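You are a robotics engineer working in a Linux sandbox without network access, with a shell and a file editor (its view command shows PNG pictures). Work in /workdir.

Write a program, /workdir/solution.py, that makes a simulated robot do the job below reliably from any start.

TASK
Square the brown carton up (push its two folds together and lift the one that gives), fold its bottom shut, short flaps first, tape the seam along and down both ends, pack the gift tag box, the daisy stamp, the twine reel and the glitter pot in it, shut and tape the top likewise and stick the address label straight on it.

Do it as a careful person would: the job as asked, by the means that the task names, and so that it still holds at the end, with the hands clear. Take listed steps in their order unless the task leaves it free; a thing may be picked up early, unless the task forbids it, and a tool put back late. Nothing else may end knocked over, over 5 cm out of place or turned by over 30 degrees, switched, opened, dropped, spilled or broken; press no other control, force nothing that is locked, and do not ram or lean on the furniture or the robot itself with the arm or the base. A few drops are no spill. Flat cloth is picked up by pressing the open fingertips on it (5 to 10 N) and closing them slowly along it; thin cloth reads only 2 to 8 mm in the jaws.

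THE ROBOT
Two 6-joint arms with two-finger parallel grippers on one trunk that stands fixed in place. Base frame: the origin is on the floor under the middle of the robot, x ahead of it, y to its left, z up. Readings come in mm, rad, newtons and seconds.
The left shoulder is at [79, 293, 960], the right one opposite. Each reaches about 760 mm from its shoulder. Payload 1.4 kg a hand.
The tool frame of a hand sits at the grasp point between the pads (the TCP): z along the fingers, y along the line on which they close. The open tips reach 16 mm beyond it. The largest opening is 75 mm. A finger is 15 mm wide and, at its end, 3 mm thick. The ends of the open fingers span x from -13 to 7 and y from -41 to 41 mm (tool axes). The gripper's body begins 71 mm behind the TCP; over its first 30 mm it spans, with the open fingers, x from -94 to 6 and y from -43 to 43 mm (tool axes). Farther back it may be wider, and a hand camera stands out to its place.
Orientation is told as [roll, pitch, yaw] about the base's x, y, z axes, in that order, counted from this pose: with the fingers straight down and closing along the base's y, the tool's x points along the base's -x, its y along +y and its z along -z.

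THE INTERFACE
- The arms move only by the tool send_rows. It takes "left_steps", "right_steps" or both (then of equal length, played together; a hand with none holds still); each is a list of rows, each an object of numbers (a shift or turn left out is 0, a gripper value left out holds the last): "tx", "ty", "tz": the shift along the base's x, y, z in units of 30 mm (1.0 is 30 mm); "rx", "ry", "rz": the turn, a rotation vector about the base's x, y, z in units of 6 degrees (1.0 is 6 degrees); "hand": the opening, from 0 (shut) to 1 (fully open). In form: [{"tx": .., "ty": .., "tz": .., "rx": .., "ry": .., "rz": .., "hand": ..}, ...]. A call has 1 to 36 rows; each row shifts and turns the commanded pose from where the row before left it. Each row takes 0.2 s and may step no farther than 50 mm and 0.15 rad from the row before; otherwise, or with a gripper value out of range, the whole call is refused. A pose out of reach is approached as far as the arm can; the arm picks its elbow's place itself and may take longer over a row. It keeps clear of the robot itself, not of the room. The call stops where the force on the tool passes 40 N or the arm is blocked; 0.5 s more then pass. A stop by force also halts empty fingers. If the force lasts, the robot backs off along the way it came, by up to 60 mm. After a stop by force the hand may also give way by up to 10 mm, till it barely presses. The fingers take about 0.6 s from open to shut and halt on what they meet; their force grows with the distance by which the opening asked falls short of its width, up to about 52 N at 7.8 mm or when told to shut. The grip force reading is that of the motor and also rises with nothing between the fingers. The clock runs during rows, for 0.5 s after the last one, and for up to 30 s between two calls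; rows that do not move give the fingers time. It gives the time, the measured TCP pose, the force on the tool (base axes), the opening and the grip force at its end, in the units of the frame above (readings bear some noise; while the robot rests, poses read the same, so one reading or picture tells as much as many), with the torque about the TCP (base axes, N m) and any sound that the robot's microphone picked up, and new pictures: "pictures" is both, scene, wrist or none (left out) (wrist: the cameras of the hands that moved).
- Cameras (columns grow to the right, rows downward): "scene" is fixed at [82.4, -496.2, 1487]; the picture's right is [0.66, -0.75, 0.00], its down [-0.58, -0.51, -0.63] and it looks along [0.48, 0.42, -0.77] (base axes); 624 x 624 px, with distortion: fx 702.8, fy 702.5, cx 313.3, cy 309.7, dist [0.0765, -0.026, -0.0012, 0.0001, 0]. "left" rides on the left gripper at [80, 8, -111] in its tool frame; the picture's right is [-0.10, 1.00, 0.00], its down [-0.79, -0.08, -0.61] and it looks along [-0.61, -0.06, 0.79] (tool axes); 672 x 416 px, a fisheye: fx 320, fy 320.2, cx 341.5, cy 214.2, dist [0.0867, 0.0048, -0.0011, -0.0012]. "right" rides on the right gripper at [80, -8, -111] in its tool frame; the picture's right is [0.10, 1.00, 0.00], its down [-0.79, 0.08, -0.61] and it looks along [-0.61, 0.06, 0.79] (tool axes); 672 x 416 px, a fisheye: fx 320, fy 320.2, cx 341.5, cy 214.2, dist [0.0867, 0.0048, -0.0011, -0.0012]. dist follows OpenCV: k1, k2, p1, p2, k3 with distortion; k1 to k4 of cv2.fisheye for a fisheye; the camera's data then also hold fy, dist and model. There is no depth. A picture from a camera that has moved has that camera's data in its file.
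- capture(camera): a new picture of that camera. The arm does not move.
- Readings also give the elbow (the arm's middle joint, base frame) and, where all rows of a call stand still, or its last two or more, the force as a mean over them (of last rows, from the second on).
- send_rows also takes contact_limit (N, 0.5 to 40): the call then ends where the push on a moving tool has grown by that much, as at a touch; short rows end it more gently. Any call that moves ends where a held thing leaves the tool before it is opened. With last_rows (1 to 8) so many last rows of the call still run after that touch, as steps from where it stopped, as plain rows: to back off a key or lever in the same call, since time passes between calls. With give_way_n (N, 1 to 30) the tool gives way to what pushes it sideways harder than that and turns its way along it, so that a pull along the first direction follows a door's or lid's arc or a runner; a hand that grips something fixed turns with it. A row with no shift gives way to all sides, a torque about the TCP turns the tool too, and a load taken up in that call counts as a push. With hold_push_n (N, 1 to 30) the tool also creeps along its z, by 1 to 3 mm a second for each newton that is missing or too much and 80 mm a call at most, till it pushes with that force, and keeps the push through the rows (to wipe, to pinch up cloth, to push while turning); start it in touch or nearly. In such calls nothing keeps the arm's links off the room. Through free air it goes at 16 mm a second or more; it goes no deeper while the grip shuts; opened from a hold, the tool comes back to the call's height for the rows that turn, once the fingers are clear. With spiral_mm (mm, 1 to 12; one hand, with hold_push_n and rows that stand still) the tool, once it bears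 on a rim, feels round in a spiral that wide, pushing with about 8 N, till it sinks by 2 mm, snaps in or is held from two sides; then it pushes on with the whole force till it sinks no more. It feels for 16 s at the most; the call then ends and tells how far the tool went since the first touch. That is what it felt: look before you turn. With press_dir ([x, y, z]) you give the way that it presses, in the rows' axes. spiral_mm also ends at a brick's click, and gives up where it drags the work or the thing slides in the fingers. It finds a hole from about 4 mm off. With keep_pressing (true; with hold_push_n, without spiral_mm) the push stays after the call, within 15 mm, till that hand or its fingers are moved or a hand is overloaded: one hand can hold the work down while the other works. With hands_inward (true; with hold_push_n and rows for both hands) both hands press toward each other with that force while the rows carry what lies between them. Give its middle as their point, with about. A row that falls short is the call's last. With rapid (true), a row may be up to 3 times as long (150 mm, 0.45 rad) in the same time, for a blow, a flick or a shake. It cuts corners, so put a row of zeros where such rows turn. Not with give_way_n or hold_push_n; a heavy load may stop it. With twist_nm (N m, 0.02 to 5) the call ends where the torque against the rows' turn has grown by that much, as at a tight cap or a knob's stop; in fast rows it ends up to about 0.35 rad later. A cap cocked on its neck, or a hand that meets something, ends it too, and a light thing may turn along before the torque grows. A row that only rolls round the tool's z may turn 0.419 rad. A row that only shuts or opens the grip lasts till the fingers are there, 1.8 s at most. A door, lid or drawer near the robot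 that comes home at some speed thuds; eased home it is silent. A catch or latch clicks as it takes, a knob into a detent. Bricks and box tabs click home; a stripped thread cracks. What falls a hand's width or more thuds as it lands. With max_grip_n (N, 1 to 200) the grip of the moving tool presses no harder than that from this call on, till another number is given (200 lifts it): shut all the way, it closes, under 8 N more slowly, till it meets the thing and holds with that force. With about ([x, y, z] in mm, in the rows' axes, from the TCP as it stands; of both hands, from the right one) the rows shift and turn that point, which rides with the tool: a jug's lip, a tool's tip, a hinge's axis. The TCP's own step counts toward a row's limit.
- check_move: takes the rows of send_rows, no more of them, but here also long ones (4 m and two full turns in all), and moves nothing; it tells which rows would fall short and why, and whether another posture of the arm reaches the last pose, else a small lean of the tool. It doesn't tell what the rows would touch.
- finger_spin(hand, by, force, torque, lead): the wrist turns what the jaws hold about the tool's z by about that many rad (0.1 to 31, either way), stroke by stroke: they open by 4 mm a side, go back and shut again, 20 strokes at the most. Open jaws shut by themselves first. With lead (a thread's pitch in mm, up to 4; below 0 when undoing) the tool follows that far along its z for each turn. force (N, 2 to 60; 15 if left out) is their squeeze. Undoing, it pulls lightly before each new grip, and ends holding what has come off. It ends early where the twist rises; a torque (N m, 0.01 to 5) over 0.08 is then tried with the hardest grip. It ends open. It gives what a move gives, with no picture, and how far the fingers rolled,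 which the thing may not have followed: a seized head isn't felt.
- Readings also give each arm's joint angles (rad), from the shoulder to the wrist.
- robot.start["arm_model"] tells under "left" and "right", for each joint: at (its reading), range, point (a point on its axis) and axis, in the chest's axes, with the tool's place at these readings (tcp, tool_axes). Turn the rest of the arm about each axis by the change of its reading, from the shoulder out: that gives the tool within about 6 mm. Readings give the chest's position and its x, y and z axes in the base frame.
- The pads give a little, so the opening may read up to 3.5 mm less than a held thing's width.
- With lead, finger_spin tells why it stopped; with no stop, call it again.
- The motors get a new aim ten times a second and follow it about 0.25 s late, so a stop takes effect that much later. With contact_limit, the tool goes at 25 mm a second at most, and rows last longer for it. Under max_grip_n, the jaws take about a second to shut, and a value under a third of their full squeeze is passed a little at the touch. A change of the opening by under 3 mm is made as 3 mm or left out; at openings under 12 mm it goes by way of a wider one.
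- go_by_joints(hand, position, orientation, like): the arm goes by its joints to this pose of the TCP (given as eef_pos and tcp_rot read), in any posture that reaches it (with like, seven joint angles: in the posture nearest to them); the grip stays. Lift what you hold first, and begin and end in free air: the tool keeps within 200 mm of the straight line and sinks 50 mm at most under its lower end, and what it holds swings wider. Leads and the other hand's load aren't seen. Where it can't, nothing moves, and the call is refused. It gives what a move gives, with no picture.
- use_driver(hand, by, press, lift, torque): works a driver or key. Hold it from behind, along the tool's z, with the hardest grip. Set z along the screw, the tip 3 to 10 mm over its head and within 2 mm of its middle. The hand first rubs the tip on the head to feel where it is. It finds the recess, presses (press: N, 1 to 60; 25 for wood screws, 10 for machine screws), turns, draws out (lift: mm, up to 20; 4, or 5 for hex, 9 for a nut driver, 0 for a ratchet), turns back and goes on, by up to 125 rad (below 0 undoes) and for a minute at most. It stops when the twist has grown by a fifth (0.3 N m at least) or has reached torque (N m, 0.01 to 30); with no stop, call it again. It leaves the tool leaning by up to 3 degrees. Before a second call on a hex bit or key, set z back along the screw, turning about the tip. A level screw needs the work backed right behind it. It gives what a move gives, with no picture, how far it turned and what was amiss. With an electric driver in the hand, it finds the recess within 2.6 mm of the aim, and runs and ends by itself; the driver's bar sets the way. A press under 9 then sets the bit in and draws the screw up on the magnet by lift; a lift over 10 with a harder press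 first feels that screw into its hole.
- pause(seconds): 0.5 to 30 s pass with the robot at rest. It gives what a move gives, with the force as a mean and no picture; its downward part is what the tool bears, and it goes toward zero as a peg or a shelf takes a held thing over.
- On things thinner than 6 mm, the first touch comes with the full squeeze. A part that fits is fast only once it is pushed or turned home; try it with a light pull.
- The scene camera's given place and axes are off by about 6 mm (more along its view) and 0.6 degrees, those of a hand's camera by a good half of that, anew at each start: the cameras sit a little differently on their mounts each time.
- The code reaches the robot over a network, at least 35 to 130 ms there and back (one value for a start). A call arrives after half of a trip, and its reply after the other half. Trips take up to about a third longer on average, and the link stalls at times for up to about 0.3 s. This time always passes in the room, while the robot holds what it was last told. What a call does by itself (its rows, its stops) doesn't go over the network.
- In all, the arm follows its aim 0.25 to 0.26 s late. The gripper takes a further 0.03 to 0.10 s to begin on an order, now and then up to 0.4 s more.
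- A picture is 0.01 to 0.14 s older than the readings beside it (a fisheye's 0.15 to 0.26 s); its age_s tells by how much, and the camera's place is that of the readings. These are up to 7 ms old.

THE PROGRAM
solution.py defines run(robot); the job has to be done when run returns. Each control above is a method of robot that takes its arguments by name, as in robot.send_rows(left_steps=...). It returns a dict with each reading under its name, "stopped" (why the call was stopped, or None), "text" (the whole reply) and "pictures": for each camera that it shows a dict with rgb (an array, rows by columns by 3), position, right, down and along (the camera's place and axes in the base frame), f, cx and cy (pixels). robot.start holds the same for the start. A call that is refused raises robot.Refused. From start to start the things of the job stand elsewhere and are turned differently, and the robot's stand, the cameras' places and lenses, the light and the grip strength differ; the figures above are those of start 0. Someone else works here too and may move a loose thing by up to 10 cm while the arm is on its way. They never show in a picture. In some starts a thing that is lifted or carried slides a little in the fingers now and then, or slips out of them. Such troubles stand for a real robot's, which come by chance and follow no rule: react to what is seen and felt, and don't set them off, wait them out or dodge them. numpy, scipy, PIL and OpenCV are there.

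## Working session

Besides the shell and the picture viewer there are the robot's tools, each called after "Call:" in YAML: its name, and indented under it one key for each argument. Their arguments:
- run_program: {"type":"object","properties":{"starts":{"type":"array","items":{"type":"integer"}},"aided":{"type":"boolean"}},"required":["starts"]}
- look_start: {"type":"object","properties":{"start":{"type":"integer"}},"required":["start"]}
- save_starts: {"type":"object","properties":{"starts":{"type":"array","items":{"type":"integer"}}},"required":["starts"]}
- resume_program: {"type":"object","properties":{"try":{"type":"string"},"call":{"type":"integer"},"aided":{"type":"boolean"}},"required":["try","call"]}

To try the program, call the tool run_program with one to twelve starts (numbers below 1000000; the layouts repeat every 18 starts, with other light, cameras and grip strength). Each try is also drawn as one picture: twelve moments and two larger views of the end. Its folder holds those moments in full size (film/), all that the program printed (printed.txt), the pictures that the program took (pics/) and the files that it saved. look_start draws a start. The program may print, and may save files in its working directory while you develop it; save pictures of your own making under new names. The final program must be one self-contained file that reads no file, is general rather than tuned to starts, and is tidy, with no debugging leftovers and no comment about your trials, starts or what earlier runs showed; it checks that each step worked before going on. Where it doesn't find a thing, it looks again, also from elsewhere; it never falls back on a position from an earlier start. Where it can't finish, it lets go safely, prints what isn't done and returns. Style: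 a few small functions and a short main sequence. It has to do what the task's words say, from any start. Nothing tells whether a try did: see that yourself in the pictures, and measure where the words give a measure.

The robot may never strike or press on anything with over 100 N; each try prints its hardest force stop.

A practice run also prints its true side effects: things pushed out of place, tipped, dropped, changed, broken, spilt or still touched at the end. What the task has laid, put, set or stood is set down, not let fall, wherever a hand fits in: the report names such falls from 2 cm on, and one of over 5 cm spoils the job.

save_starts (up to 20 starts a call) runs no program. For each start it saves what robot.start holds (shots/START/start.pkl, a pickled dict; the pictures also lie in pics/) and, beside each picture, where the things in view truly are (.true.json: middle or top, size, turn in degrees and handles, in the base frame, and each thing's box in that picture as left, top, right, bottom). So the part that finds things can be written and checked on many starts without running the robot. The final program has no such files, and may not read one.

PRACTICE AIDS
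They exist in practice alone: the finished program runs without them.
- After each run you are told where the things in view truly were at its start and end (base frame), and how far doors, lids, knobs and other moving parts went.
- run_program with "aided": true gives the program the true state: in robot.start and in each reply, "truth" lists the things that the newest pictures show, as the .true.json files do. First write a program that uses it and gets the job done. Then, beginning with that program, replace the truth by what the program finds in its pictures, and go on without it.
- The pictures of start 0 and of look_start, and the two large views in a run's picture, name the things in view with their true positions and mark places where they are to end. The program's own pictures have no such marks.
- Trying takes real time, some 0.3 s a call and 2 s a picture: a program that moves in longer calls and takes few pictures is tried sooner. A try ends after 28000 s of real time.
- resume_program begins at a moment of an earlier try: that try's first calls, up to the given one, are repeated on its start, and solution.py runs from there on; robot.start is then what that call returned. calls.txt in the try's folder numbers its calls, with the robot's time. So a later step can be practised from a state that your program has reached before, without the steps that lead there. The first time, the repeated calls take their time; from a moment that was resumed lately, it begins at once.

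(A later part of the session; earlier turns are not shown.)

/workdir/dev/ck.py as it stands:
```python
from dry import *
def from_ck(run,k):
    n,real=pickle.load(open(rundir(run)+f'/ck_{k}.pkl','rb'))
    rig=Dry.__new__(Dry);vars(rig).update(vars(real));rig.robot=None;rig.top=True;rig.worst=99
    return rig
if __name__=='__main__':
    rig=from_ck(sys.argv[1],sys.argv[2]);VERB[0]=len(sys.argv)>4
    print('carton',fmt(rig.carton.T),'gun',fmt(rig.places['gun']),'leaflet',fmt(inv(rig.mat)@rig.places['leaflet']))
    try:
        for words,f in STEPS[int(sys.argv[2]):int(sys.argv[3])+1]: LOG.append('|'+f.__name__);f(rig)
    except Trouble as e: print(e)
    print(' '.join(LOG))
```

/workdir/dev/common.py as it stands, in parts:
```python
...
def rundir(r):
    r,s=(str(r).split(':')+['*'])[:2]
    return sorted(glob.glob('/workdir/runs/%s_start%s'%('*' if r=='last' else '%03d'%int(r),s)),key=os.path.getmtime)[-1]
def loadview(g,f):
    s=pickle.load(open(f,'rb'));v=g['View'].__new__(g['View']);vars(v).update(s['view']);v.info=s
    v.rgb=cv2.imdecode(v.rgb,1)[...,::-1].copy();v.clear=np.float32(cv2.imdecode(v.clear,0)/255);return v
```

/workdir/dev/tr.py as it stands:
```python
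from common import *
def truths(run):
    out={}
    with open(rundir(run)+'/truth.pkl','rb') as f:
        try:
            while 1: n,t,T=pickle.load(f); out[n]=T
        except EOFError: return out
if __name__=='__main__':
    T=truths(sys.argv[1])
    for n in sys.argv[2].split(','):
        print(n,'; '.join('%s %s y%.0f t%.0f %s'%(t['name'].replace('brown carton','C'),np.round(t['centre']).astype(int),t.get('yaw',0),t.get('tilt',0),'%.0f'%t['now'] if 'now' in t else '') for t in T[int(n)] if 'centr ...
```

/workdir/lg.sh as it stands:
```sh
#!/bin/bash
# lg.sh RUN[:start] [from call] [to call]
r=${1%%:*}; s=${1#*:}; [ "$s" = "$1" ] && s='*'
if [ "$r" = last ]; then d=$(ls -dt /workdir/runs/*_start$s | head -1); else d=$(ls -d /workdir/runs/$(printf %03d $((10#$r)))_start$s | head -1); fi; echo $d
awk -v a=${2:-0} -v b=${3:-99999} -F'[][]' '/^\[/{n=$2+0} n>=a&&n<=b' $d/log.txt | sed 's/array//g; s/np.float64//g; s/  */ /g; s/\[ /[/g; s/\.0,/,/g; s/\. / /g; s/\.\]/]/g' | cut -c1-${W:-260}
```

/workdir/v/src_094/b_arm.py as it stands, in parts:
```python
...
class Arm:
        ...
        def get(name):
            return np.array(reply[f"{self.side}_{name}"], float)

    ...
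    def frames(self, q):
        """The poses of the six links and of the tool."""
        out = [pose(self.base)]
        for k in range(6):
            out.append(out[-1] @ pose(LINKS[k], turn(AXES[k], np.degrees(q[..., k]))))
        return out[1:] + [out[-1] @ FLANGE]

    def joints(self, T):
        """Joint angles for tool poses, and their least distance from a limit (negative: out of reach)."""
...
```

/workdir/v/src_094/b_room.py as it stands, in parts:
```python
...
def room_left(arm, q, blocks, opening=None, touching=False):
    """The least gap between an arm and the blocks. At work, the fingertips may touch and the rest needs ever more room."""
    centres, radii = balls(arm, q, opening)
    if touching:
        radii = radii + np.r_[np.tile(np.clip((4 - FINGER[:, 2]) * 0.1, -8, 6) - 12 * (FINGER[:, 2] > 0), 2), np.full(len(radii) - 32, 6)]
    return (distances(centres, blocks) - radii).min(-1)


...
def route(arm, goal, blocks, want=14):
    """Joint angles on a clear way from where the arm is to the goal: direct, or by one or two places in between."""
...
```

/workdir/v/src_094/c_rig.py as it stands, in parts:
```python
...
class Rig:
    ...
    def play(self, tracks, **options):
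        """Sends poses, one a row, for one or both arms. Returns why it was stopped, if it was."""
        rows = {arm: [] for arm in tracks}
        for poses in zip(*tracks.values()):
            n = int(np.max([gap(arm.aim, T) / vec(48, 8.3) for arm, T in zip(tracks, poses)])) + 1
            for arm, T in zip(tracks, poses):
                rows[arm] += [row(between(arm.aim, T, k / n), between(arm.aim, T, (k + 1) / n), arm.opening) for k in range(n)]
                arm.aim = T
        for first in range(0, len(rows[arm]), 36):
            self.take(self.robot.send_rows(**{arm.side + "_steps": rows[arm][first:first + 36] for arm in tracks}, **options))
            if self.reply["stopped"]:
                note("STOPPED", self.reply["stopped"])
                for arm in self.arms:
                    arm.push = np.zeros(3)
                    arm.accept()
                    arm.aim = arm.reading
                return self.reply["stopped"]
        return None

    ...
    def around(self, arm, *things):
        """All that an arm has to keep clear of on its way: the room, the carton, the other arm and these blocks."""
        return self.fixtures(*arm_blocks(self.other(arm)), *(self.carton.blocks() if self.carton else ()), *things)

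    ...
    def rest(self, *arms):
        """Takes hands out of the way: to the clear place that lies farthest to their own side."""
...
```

View /workdir/v/a.png

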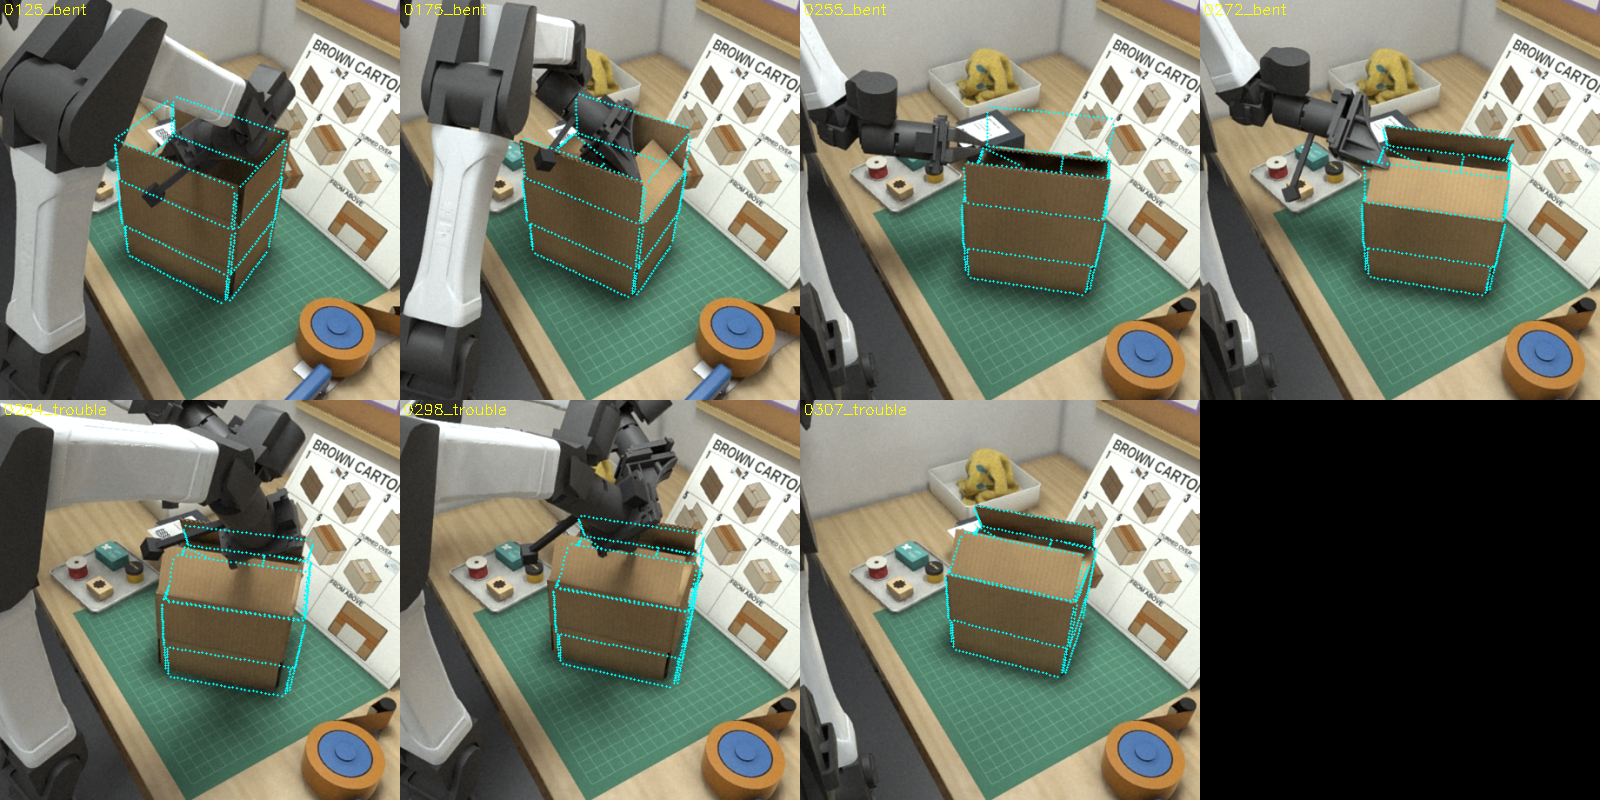

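```bash
cd /workdir; for s in 10 16; do W=200 ./lg.sh 95:$s 400 700 | grep -v "CHECKP\|pinched\| [lr] \[\|fit\|approach" | awk '/===== pack/{f=1} f{print}' | grep -v "plan" | head -42; done; grep -h "find " runs/095_*/log.txt | awk '{n=$3; if($4!="hand"&&$4!="scene"){n=n" "$4; if($5!="hand"&&$5!="scene"){n=n" "$5}}; c=($0~/ hand /)?"hand":"scene"; for(i=1;i<=NF;i++) if($i=="score") s=$(i+1); a[n" "c]=a[n" "c]" "substr(s,3)} END{for(k in a) print k":"a[k]}' | sort
```

```text
[497] ===== pack the goods
[498] located [395.3 -122.2 793 ] shear 1.4 moved [20.5 0.6] err [-4.5 -11 1 ] -0.4 tilt 90 flaps [0 0 0 0] bb90 lb90 lw87
[498] rehearsed trial [13] 0.8
[510] located [398.3 -193.1 793 ] shear 4.2 moved [3.2 0.9] err [-5.7 -8.9 1 ] -0.9 tilt 90 flaps [0 0 0 0] lb90 bb90 fb90 lw87
[511] find gift tag box scene score 0.75 moved [17.7 0.8] err [-2.9 -8.1] -4.5
[511] stow gift tag box [15 -90 -10 16 3]
[518] find gift tag box hand score 0.87 moved [2.3 3.6] err [-3.5 -10.3] -0.9
[522] width gift tag box 44.0
[540] find gift tag box hand score 0.57 moved [3.6 0.1] err [-4.7 -8 ] -0.1
[544] STOPPED stopped in row 2 (right hand): the force on the tool passed its limit at 42 N (the readings are from after the stop); the commanded pose is now the measured one pack_goods/pack/pick/move
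[544] TROUBLE a hand was stopped: stopped in row 2 (right hand): the force on the tool passed its limit at 42 N (the readings are from after the stop); the commanded pose is now the measured one persi
[545] bb90 fb90 lw88 trouble
[554] TROUBLE the carton is not to be seen as it should stand persist/pack_goods/locate/expect
[555] [432 0 792] -53.0 90 lw88 trouble
[563] TROUBLE the carton is not to be seen as it should stand persist/pack_goods/locate/expect
[564] [432 0 792] -53.0 90 lw88 trouble
[570] GAVE UP pack the goods
[443] ===== pack the goods
[444] located [472.2 -159 793 ] shear 3.2 moved [18 1.6] err [-13.1 1 1 ] -0.2 tilt 90 flaps [0 0 0 0] bb90 lb90 lw88
[444] rehearsed trial [6] 0.5
[456] located [423.1 -210.2 793 ] shear 3.8 moved [4.9 0.8] err [-11.5 1.5 1 ] -0.1 tilt 90 flaps [0 0 0 0] lb90 fb90 bb90 lw88
[457] find gift tag box scene score 0.75 moved [1.8 1.2] err [-10.8 3.4] -4.1
[457] stow gift tag box [15 -90 -10 16 7]
[463] find gift tag box hand score 0.87 moved [1.5 2.4] err [-11.8 2.3] -1.7
[465] width gift tag box 44.0
[479] find gift tag box hand score 0.91 moved [2.7 0.5] err [-11.6 -1.5] -0.2
[483] width gift tag box 44.0
[494] [511 -204 792] -88.0 90 lb90 bb90 rb90 lw88 down
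[497] located [423.4 -210.5 793 ] shear 3.8 moved [0.5 0.2] err [-11.2 0.9 1 ] -0.3 tilt 90 flaps [0 0 0 0] lb90 bb90 lw88
[498] find daisy stamp scene score 0.79 moved [1.9 0.3] err [-11.7 -0.7] -2.0
[498] stow daisy stamp [20 -90 0 4 7]
[503] find daisy stamp hand score 0.79 moved [0.9 0.3] err [-12.3 -0.1] -1.7
[506] width daisy stamp 35.5
[520] find daisy stamp hand score 0.72 moved [2.2 2 ] err [-12.9 0 ] 2.0
[525] width daisy stamp 35.5
[538] [511 -204 792] -88.0 90 lb90 bb90 fb90 rb90 lw88 down
[541] located [423.4 -210.5 793 ] shear 4.0 moved [0 0.2] err [-11.3 1.4 1 ] -0.0 tilt 90 flaps [0 0 0 0] lb90 bb90 fb90 lw88
[542] find twine reel scene score 0.80 moved [1.4 0 ] err [-11.4 -0.2] 0.0
[542] stow twine reel [15 90 -5 4 7]
[550] find twine reel hand score 0.95 moved [3 0] err [-12.6 2.6] 0.0
[555] width twine reel 42.9
[564] [511 -204 792] -88.0 90 rb90 bb90 fb90 lb90 lw88 down
[567] located [422.7 -210.6 793 ] shear 4.0 moved [0.7 0.2] err [-11 2.1 1 ] -0.2 tilt 90 flaps [0 0 0 0] rb90 bb90 lw88
[568] find glitter pot scene score 0.47 moved [2.6 0 ] err [-8.5 1.4] 0.0
[568] stow glitter pot [15 90 10 12 7]
[573] find glitter pot hand score 0.41 moved [3.4 0 ] err [-10.7 5.4] 0.0
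[574] find glitter pot scene score 0.47 moved [4.1 0 ] err [-10.8 6 ] 0.0
[574] TROUBLE the glitter pot is not to be seen persist/pack_goods/pack/pick/reach_for/expect
[575] [510 -205 792] -88.0 90 lb90 fb90 bb90 lw88 trouble
[582] located [422.5 -210.8 793 ] shear 3.9 moved [0.2 0.1] err [-11.1 1.7 1 ] -0.3 tilt 90 flaps [0 0 0 0] 
[583] located [422.5 -210.6 793 ] shear 3.8 moved [0.1 0 ] err [-11.1 1.8 1 ] -0.3 tilt 90 flaps [0 0 0 0] 
[584] find glitter pot scene score 0.42 moved [0.8 0 ] err [-10.5 1.4] 0.0
[584] stow glitter pot [15 90 10 12 7]
[590] find glitter pot hand score 0.42 moved [3.7 0 ] err [-10.5 5.6] 0.0
[591] find glitter pot scene score 0.47 moved [4.6 0 ] err [-10.9 6.5] 0.0
[591] TROUBLE the glitter pot is not to be seen persist/pack_goods/pack/pick/reach_for/expect
[592] [510 -205 792] -88.0 90 lb90 fb90 lw88 trouble
[599] located [422.4 -210.7 793 ] shear 3.9 moved [0.1 0 ] err [-11.2 1.8 1 ] -0.3 tilt 90 flaps [0 0 0 0] 
[600] located [422.5 -210.8 793 ] shear 3.9 moved [0 0] err [-11.2 1.8 1 ] -0.3 tilt 90 flaps [0 0 0 0] 
daisy stamp hand: 83 85 79 72 85 75 71
daisy stamp scene: 85 76 79 75 31 85 81 79 76 83 73 70 76 77 81
feeder scene: 94 74 86 82 81 82 94 86 72 75 73 73 73 89 71 84
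find the things scene:  86 55 57 76 63 48 82 61 76 54 61
gift tag box hand: 87 57 82 95 87 91 89 93
gift tag box scene: 85 72 70 75 69 37 81 76 75 72 70 66 64 68 67 82
glitter pot hand: 72 72 41 42 45 58 73
glitter pot scene: 66 55 59 57 25 63 57 47 47 42 47 41 48 54 61 55 25 54 61 59
gun hand: 62 63 85 54 56 84 78 80 49 65 85 67 68 82 84 61
gun scene: 84 86 80 82 81 76 00 76 83 71 66 80 82 71 76 79 76 81 73 62
label scene: 84 86
tray hand: 56
tray scene: 60 51 53 53 54 57 47 54 54 52 50 59
twine reel hand: 93 12 64 95 95 66
twine reel scene: 92 78 84 75 15 20 18 90 79 80 81 81 78 75 77 83 83
```

```bash
cd /workdir; awk '$1>=522 && $1<=545' runs/095_start10/trace.txt | cut -c1-170 | sed 's/stopped=None//; s/send_rows//; s/pack_goods.pack.//'; cd dev; python3 - <<'E'
from tr import *
T=truths('95:10')
for n in range(520,546):
    print(n,[(t['name'][-10:],np.round(t['centre']).astype(int).tolist(),t.get('yaw')) for t in T.get(n,[]) if 'centre' in t and t['name'] in('brown carton','gift tag box','picking tray')]) if n%3==0 else 0
E
python3 sheet.py 95:10 510-560 0,60,500,560 450 3
```

```text
522 t=1044.9  [('left_steps', 7), ('max_grip_n', 20)] pass_on/pick/grip  L [347.9, 213.2, 772.8] F[-1.6, 0.2, 0.6] w44.0 
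523 t=1046.5  [('left_steps', 5)] pass_on/pick/move  L [344.8, 213.2, 819.6] F[0.3, 1.0, -3.1] w44.0 
524 t=1050.4  [('left_steps', 12)] pass_on/carry/travel  L [243.3, -7.4, 820.2] F[-0.4, 1.5, 0.3] w44.0 
525 t=1051.2  [('left_steps', 1)] pass_on/carry/travel/move  L [242.7, -7.8, 819.5] F[-0.8, 2.8, 0.9] w44.0 
526 t=1052.8  [('left_steps', 5)] pass_on/carry/move  L [241.9, -10.9, 772.1] F[1.1, -0.5, 1.8] w44.0 
527 t=1053.7  [('left_steps', 1)] pass_on/carry/move  L [243.0, -8.5, 771.2] F[-1.1, 1.3, 3.2] w44.0 
528 t=1054.5  [('left_steps', 1)] pass_on/set_free  L [243.2, -8.5, 771.3] F[-0.1, 0.5, 2.0] w44.0 
529 t=1056.0  [('left_steps', 3), ('max_grip_n', 200)] pass_on/set_free/grip  L [243.2, -8.5, 771.3] F[-1.2, -0.5, 1.1] w69.1 
530 t=1057.4  [('left_steps', 4)] pass_on/set_free/move  L [243.0, -8.0, 820.4] F[-0.5, -0.2, -2.1] w69.1 
531 t=1061.3  [('left_steps', 16)] rest/travel  L [282.5, 350.5, 1034.3] F[-0.9, 0.3, -3.1] w69.1 
532 t=1062.9  [('right_steps', 3)] pick/reach_for/grip  R [11.2, -521.9, 1041.7] F[-0.4, -2.1, 1.0] w68.5 
533 t=1071.0  [('right_steps', 36)] pick/reach_for/travel  R [223.4, -7.0, 906.1] F[-0.2, -2.0, 0.6] w68.5 
534 t=1072.4  [('right_steps', 4)] pick/reach_for/travel  R [234.4, 7.6, 818.7] F[0.4, -0.2, 1.7] w68.5 
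535 t=1073.3  [('right_steps', 1)] pick/reach_for/travel/move  R [235.0, 5.0, 813.6] F[1.4, 1.8, 0.9] w68.5 
536 t=1074.1  [('right_steps', 1)] pick/reach_for/travel/move  R [234.9, 3.6, 814.5] F[-1.0, -0.3, -1.5] w68.5 
537 t=1075.0  [('right_steps', 1)] pick/reach_for/travel/move  R [234.2, 5.8, 814.9] F[1.3, 1.6, -2.1] w68.5 
538 t=1075.8  [('right_steps', 1)] pick/reach_for/travel/move  R [236.2, 5.0, 815.4] F[0.0, 1.1, -1.6] w68.5 
539 t=1077.0 pause [('seconds', 0.5)] pick/reach_for/find/look/wait   
540 t=1077.0 capture [('camera', 'right')] pick/reach_for/find/look   
541 t=1078.8  [('right_steps', 5)] pick/move  R [234.2, 9.6, 799.6] F[-2.9, -0.5, 12.5] w68.8 
542 t=1080.1  [('right_steps', 3)] pick/move  R [234.4, 9.6, 794.7] F[-9.2, 3.2, 25.1] w68.8 
543 t=1081.3  [('right_steps', 3)] pick/move  R [233.2, 7.9, 787.7] F[-13.2, 5.5, 33.0] w68.8 
544 t=1082.4  [('right_steps', 2)] pick/move stopped=stopped in row 2 (right hand): the force on the tool passed its limit at 42 N (the readings 
545 t=1082.4 capture [('camera', 'scene')] troubled/snap/look   
522 [('own carton', [480, -173, 792], -85.0), ('ft tag box', [347, 210, 758], -93.0), ('cking tray', [299, 178, 746], -92.0)]
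525 [('own carton', [480, -173, 792], -85.0), ('ft tag box', [247, -2, 802], -90.0), ('cking tray', [299, 178, 746], -92.0)]
528 [('own carton', [480, -173, 792], -85.0), ('ft tag box', [246, -4, 754], -90.0), ('cking tray', [299, 178, 746], -92.0)]
531 [('own carton', [480, -173, 792], -85.0), ('ft tag box', [246, -4, 754], -90.0), ('cking tray', [299, 178, 746], -92.0)]
534 [('own carton', [437, -11, 855], -59.0), ('ft tag box', [246, -4, 754], -90.0), ('cking tray', [299, 178, 746], -92.0)]
537 [('own carton', [435, -6, 856], -57.0), ('ft tag box', [246, -4, 754], -90.0), ('cking tray', [299, 178, 746], -92.0)]
540 [('own carton', [435, -7, 856], -57.0), ('ft tag box', [246, -4, 754], -90.0), ('cking tray', [299, 178, 746], -92.0)]
543 [('own carton', [426, 9, 857], -54.0), ('ft tag box', [246, -4, 754], -90.0), ('cking tray', [299, 178, 746], -92.0)]
/workdir/runs/095_start10 6
```

View /workdir/v/a.png

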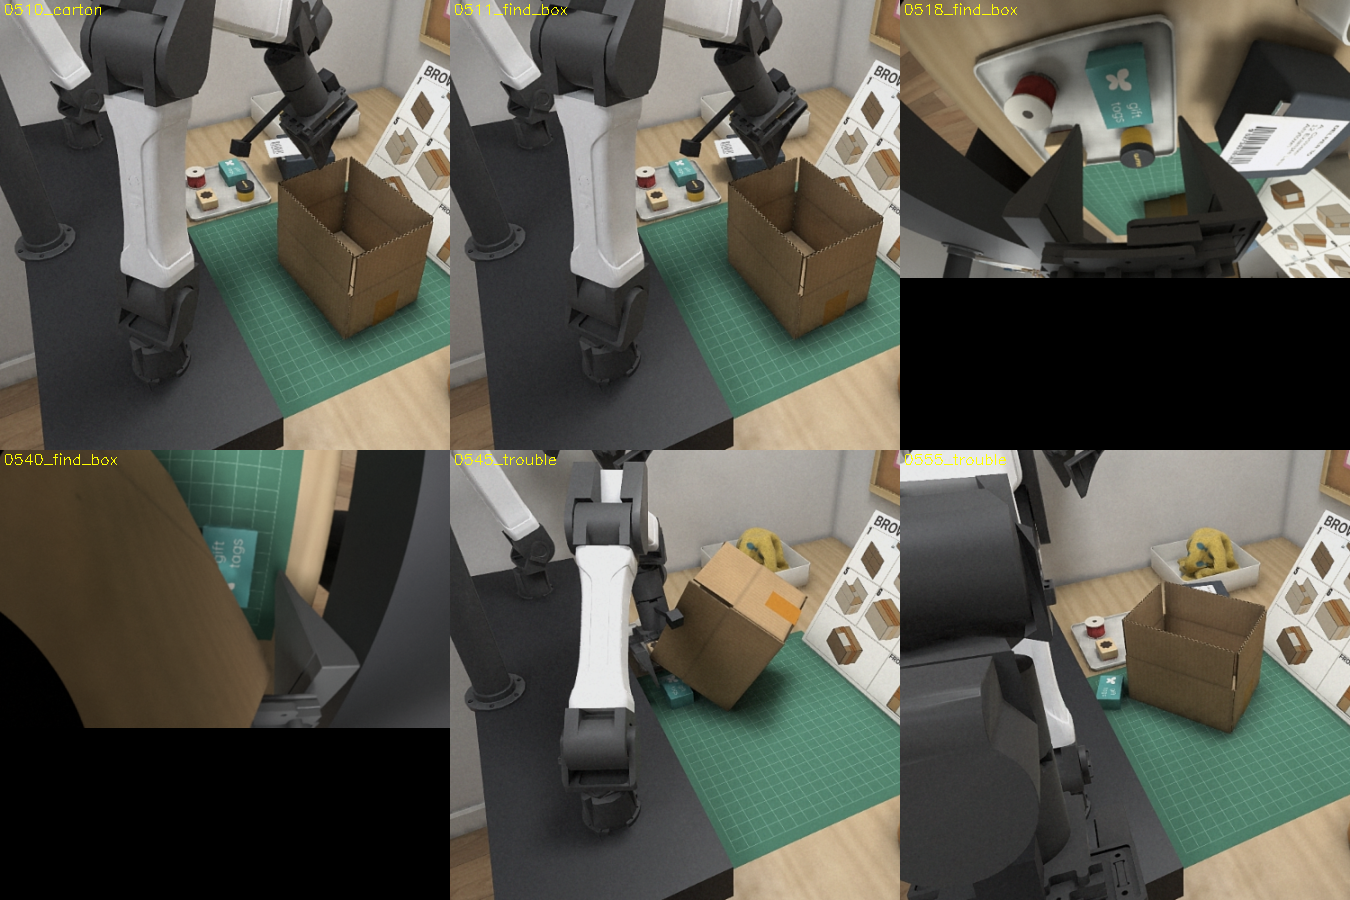

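```bash
cd /workdir/dev; cat > t64.py <<'E'
from ck import *
rig=from_ck('95:10',10)
v=loadview(g,glob.glob(rundir('95:10')+'/v_0511_*.pkl')[0]);rig.carton=v.info['carton'];rig.places=v.info['places']
v=loadview(g,glob.glob(rundir('95:10')+'/v_0540_*.pkl')[0]);rig.places=v.info['places'];R=rig.right;goal=v.info['arms']['right'][0];rig.left.goal=v.info['arms']['left'][0]
rig.rest(R);R.opening=.91
print(R.goal[:3,3],goal)
blocks=rig.around(R);q=R.joints(R.goal)[0]
for via in route(R,goal,blocks):
    qs=q+(via-q)*np.linspace(0,1,41)[:,None]
    print(np.degrees(via).round(),R.frames(via)[-1][:3,3],'\n',room_left(R,qs,rig.carton.blocks()).round(),'\n',room_left(R,qs,blocks).min());q=via
E
python3 t64.py
```

```text
[  23.19 -516.12 1028.5 ] [[ -0.    -1.     0.   241.66]
 [ -0.97   0.    -0.26 -17.11]
 [  0.26  -0.    -0.97 818.93]
 [  0.     0.     0.     1.  ]]
[ 32.  21. -18.  82.  11. -40.] [ 351.61 -111.45 1006.62] 
 [242. 242. 243. 243. 243. 243. 243. 242. 242. 241. 241. 240. 239. 229. 218. 207. 195. 184. 172. 161. 150. 139. 129. 119. 111. 103.  98.  94.  93.  93.  92.
  88.  86.  88.  88.  86.  83.  81.  78.  76.  74.] 
 60.40087890625
[ 32.  21. -18.  82.  11. -40.] [ 351.61 -111.45 1006.62] 
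 [74. 74. 74. 74. 74. 74. 74. 74. 74. 74. 74. 74. 74. 74. 74. 74. 74. 74. 74. 74. 74. 74. 74. 74. 74. 74. 74. 74. 74. 74. 74. 74. 74. 74. 74. 74. 74. 74. 74.
 74. 74.] 
 73.91267395019531
[ 64.  44.  -4.  64.  -7. -25.] [241.66 -17.11 818.93] 
 [74. 69. 65. 59. 54. 48. 43. 38. 33. 28. 23. 19. 16. 14. 13. 15. 18. 20. 23. 26. 29. 32. 36. 39. 41. 44. 47. 49. 52. 54. 57. 59. 61. 61. 61. 61. 61. 62. 63.
 65. 67.] 
 13.488492965698242
```

```bash
cd /workdir/dev; cat sf.py ef.py; python3 sf.py 95:16/573 95:16/568 95:6/65 $(grep -h "find glitter pot hand" ../runs/095_start11/log.txt | head -1 | sed 's/\[\([0-9]*\)\].*/95:11\/\1/'); grep -n "score 0.[0-4]" ../runs/095_*/log.txt | grep -v "pot\|tray" | cut -c9-150
```

```text
"""show finds: sf.py RUN:start/call ..."""
from common import *
g=load();globals().update({k:v for k,v in g.items() if k[:2]!='__'});ims=[]
for a in sys.argv[1:]:
    r,c=a.split('/');v=loadview(g,glob.glob(rundir(r)+'/v_%04d_find*'%int(c))[0]);n=v.info['thing']
    P,sc=spot(v,n,v.info['places'][n]);im=v.rgb.copy();L=layers_of(n,v,v.focal[0]/np.linalg.norm(v.T[:3,3]-P[:3,3]))
    m=np.dstack([L[0][0]*255,(v.clear<.5)*90,L[-1][0]*255]).astype(np.uint8)
    for _,b,t,o in L:
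        for z in (b,t): cv2.polylines(im,[np.int32(v.project(apply(P,np.column_stack([o,np.full(len(o),z)]))))],True,(0,255,0),1)
    cv2.putText(im,'%s %.2f'%(a,sc),(5,20),0,.6,(255,255,0),2)
    ims.append(cv2.resize(np.hstack([im,m]),None,fx=.55,fy=.55,interpolation=cv2.INTER_AREA))
save('a',grid(ims,2))
"""finder evaluation on saved views: ef.py RUNGLOB [thing]"""
from common import *
g=load();globals().update({k:v for k,v in g.items() if k[:2]!='__'})
TRUE={'gun':'blue tape gun','feeder':'address label','label':'address label','tray':'picking tray'}
for d in sorted(glob.glob('/workdir/runs/'+sys.argv[1])):
    out=[];res=[]
    for f in sorted(glob.glob(d+'/v_*find_*')):
        v=loadview(g,f);n=v.info['thing']
        if len(sys.argv)>2 and sys.argv[2] not in n: continue
        place,score=spot(v,n,v.info['places'][n]);t=v.info['truth'].get(TRUE.get(n,n))
        res.append((f,n,v.fisheye,score,place,t))
    offs=[p[:2,3]-t['centre'][:2] for f,n,h,s,p,t in res if t and s>.55]
    off=np.median(offs,0) if offs else 0
    print(os.path.basename(d),' '.join(f"{int(os.path.basename(f)[2:6])}{n.split()[-1]}{'H' if h else ''} {s:.2f}"+(' e%.0f'%np.linalg.norm(p[:2,3]-t['centre'][:2]-off)+('' if n in('twine reel','glitter pot') else '/%.0f'%wrap(heading(p)-t['yaw'],90)) if t else '')+';' for f,n,h,s,p,t in res))
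095_start11/log.txt:152:[294] find gun scene score 0.00 moved [18.3  0.6]
095_start11/log.txt:303:[530] find gift tag box scene score 0.37 moved [124.   29.2] err [ -44.4 -122.8] -33.7
095_start11/log.txt:316:[575] find daisy stamp scene score 0.31 moved [106.6   3.2] err [-100.6   37.9] -6.3
095_start11/log.txt:329:[615] find twine reel scene score 0.15 moved [93.8  0. ] err [-62.4 -83. ] -0.2
095_start11/log.txt:337:[644] find twine reel hand score 0.12 moved [123.9   0. ] err [-103.5   68.5] -0.5
095_start11/log.txt:338:[645] find twine reel scene score 0.20 moved [158.3   0. ] err [ 111.1 -114.9] -0.5
095_start11/log.txt:346:[656] find twine reel scene score 0.18 moved [2.6 0. ] err [ -5.7 -11.1] -0.5
095_start11/log.txt:542:[1037] find gun hand score 0.49 moved [8.1 1.9] err [-10.  -20.5] -1.3
```

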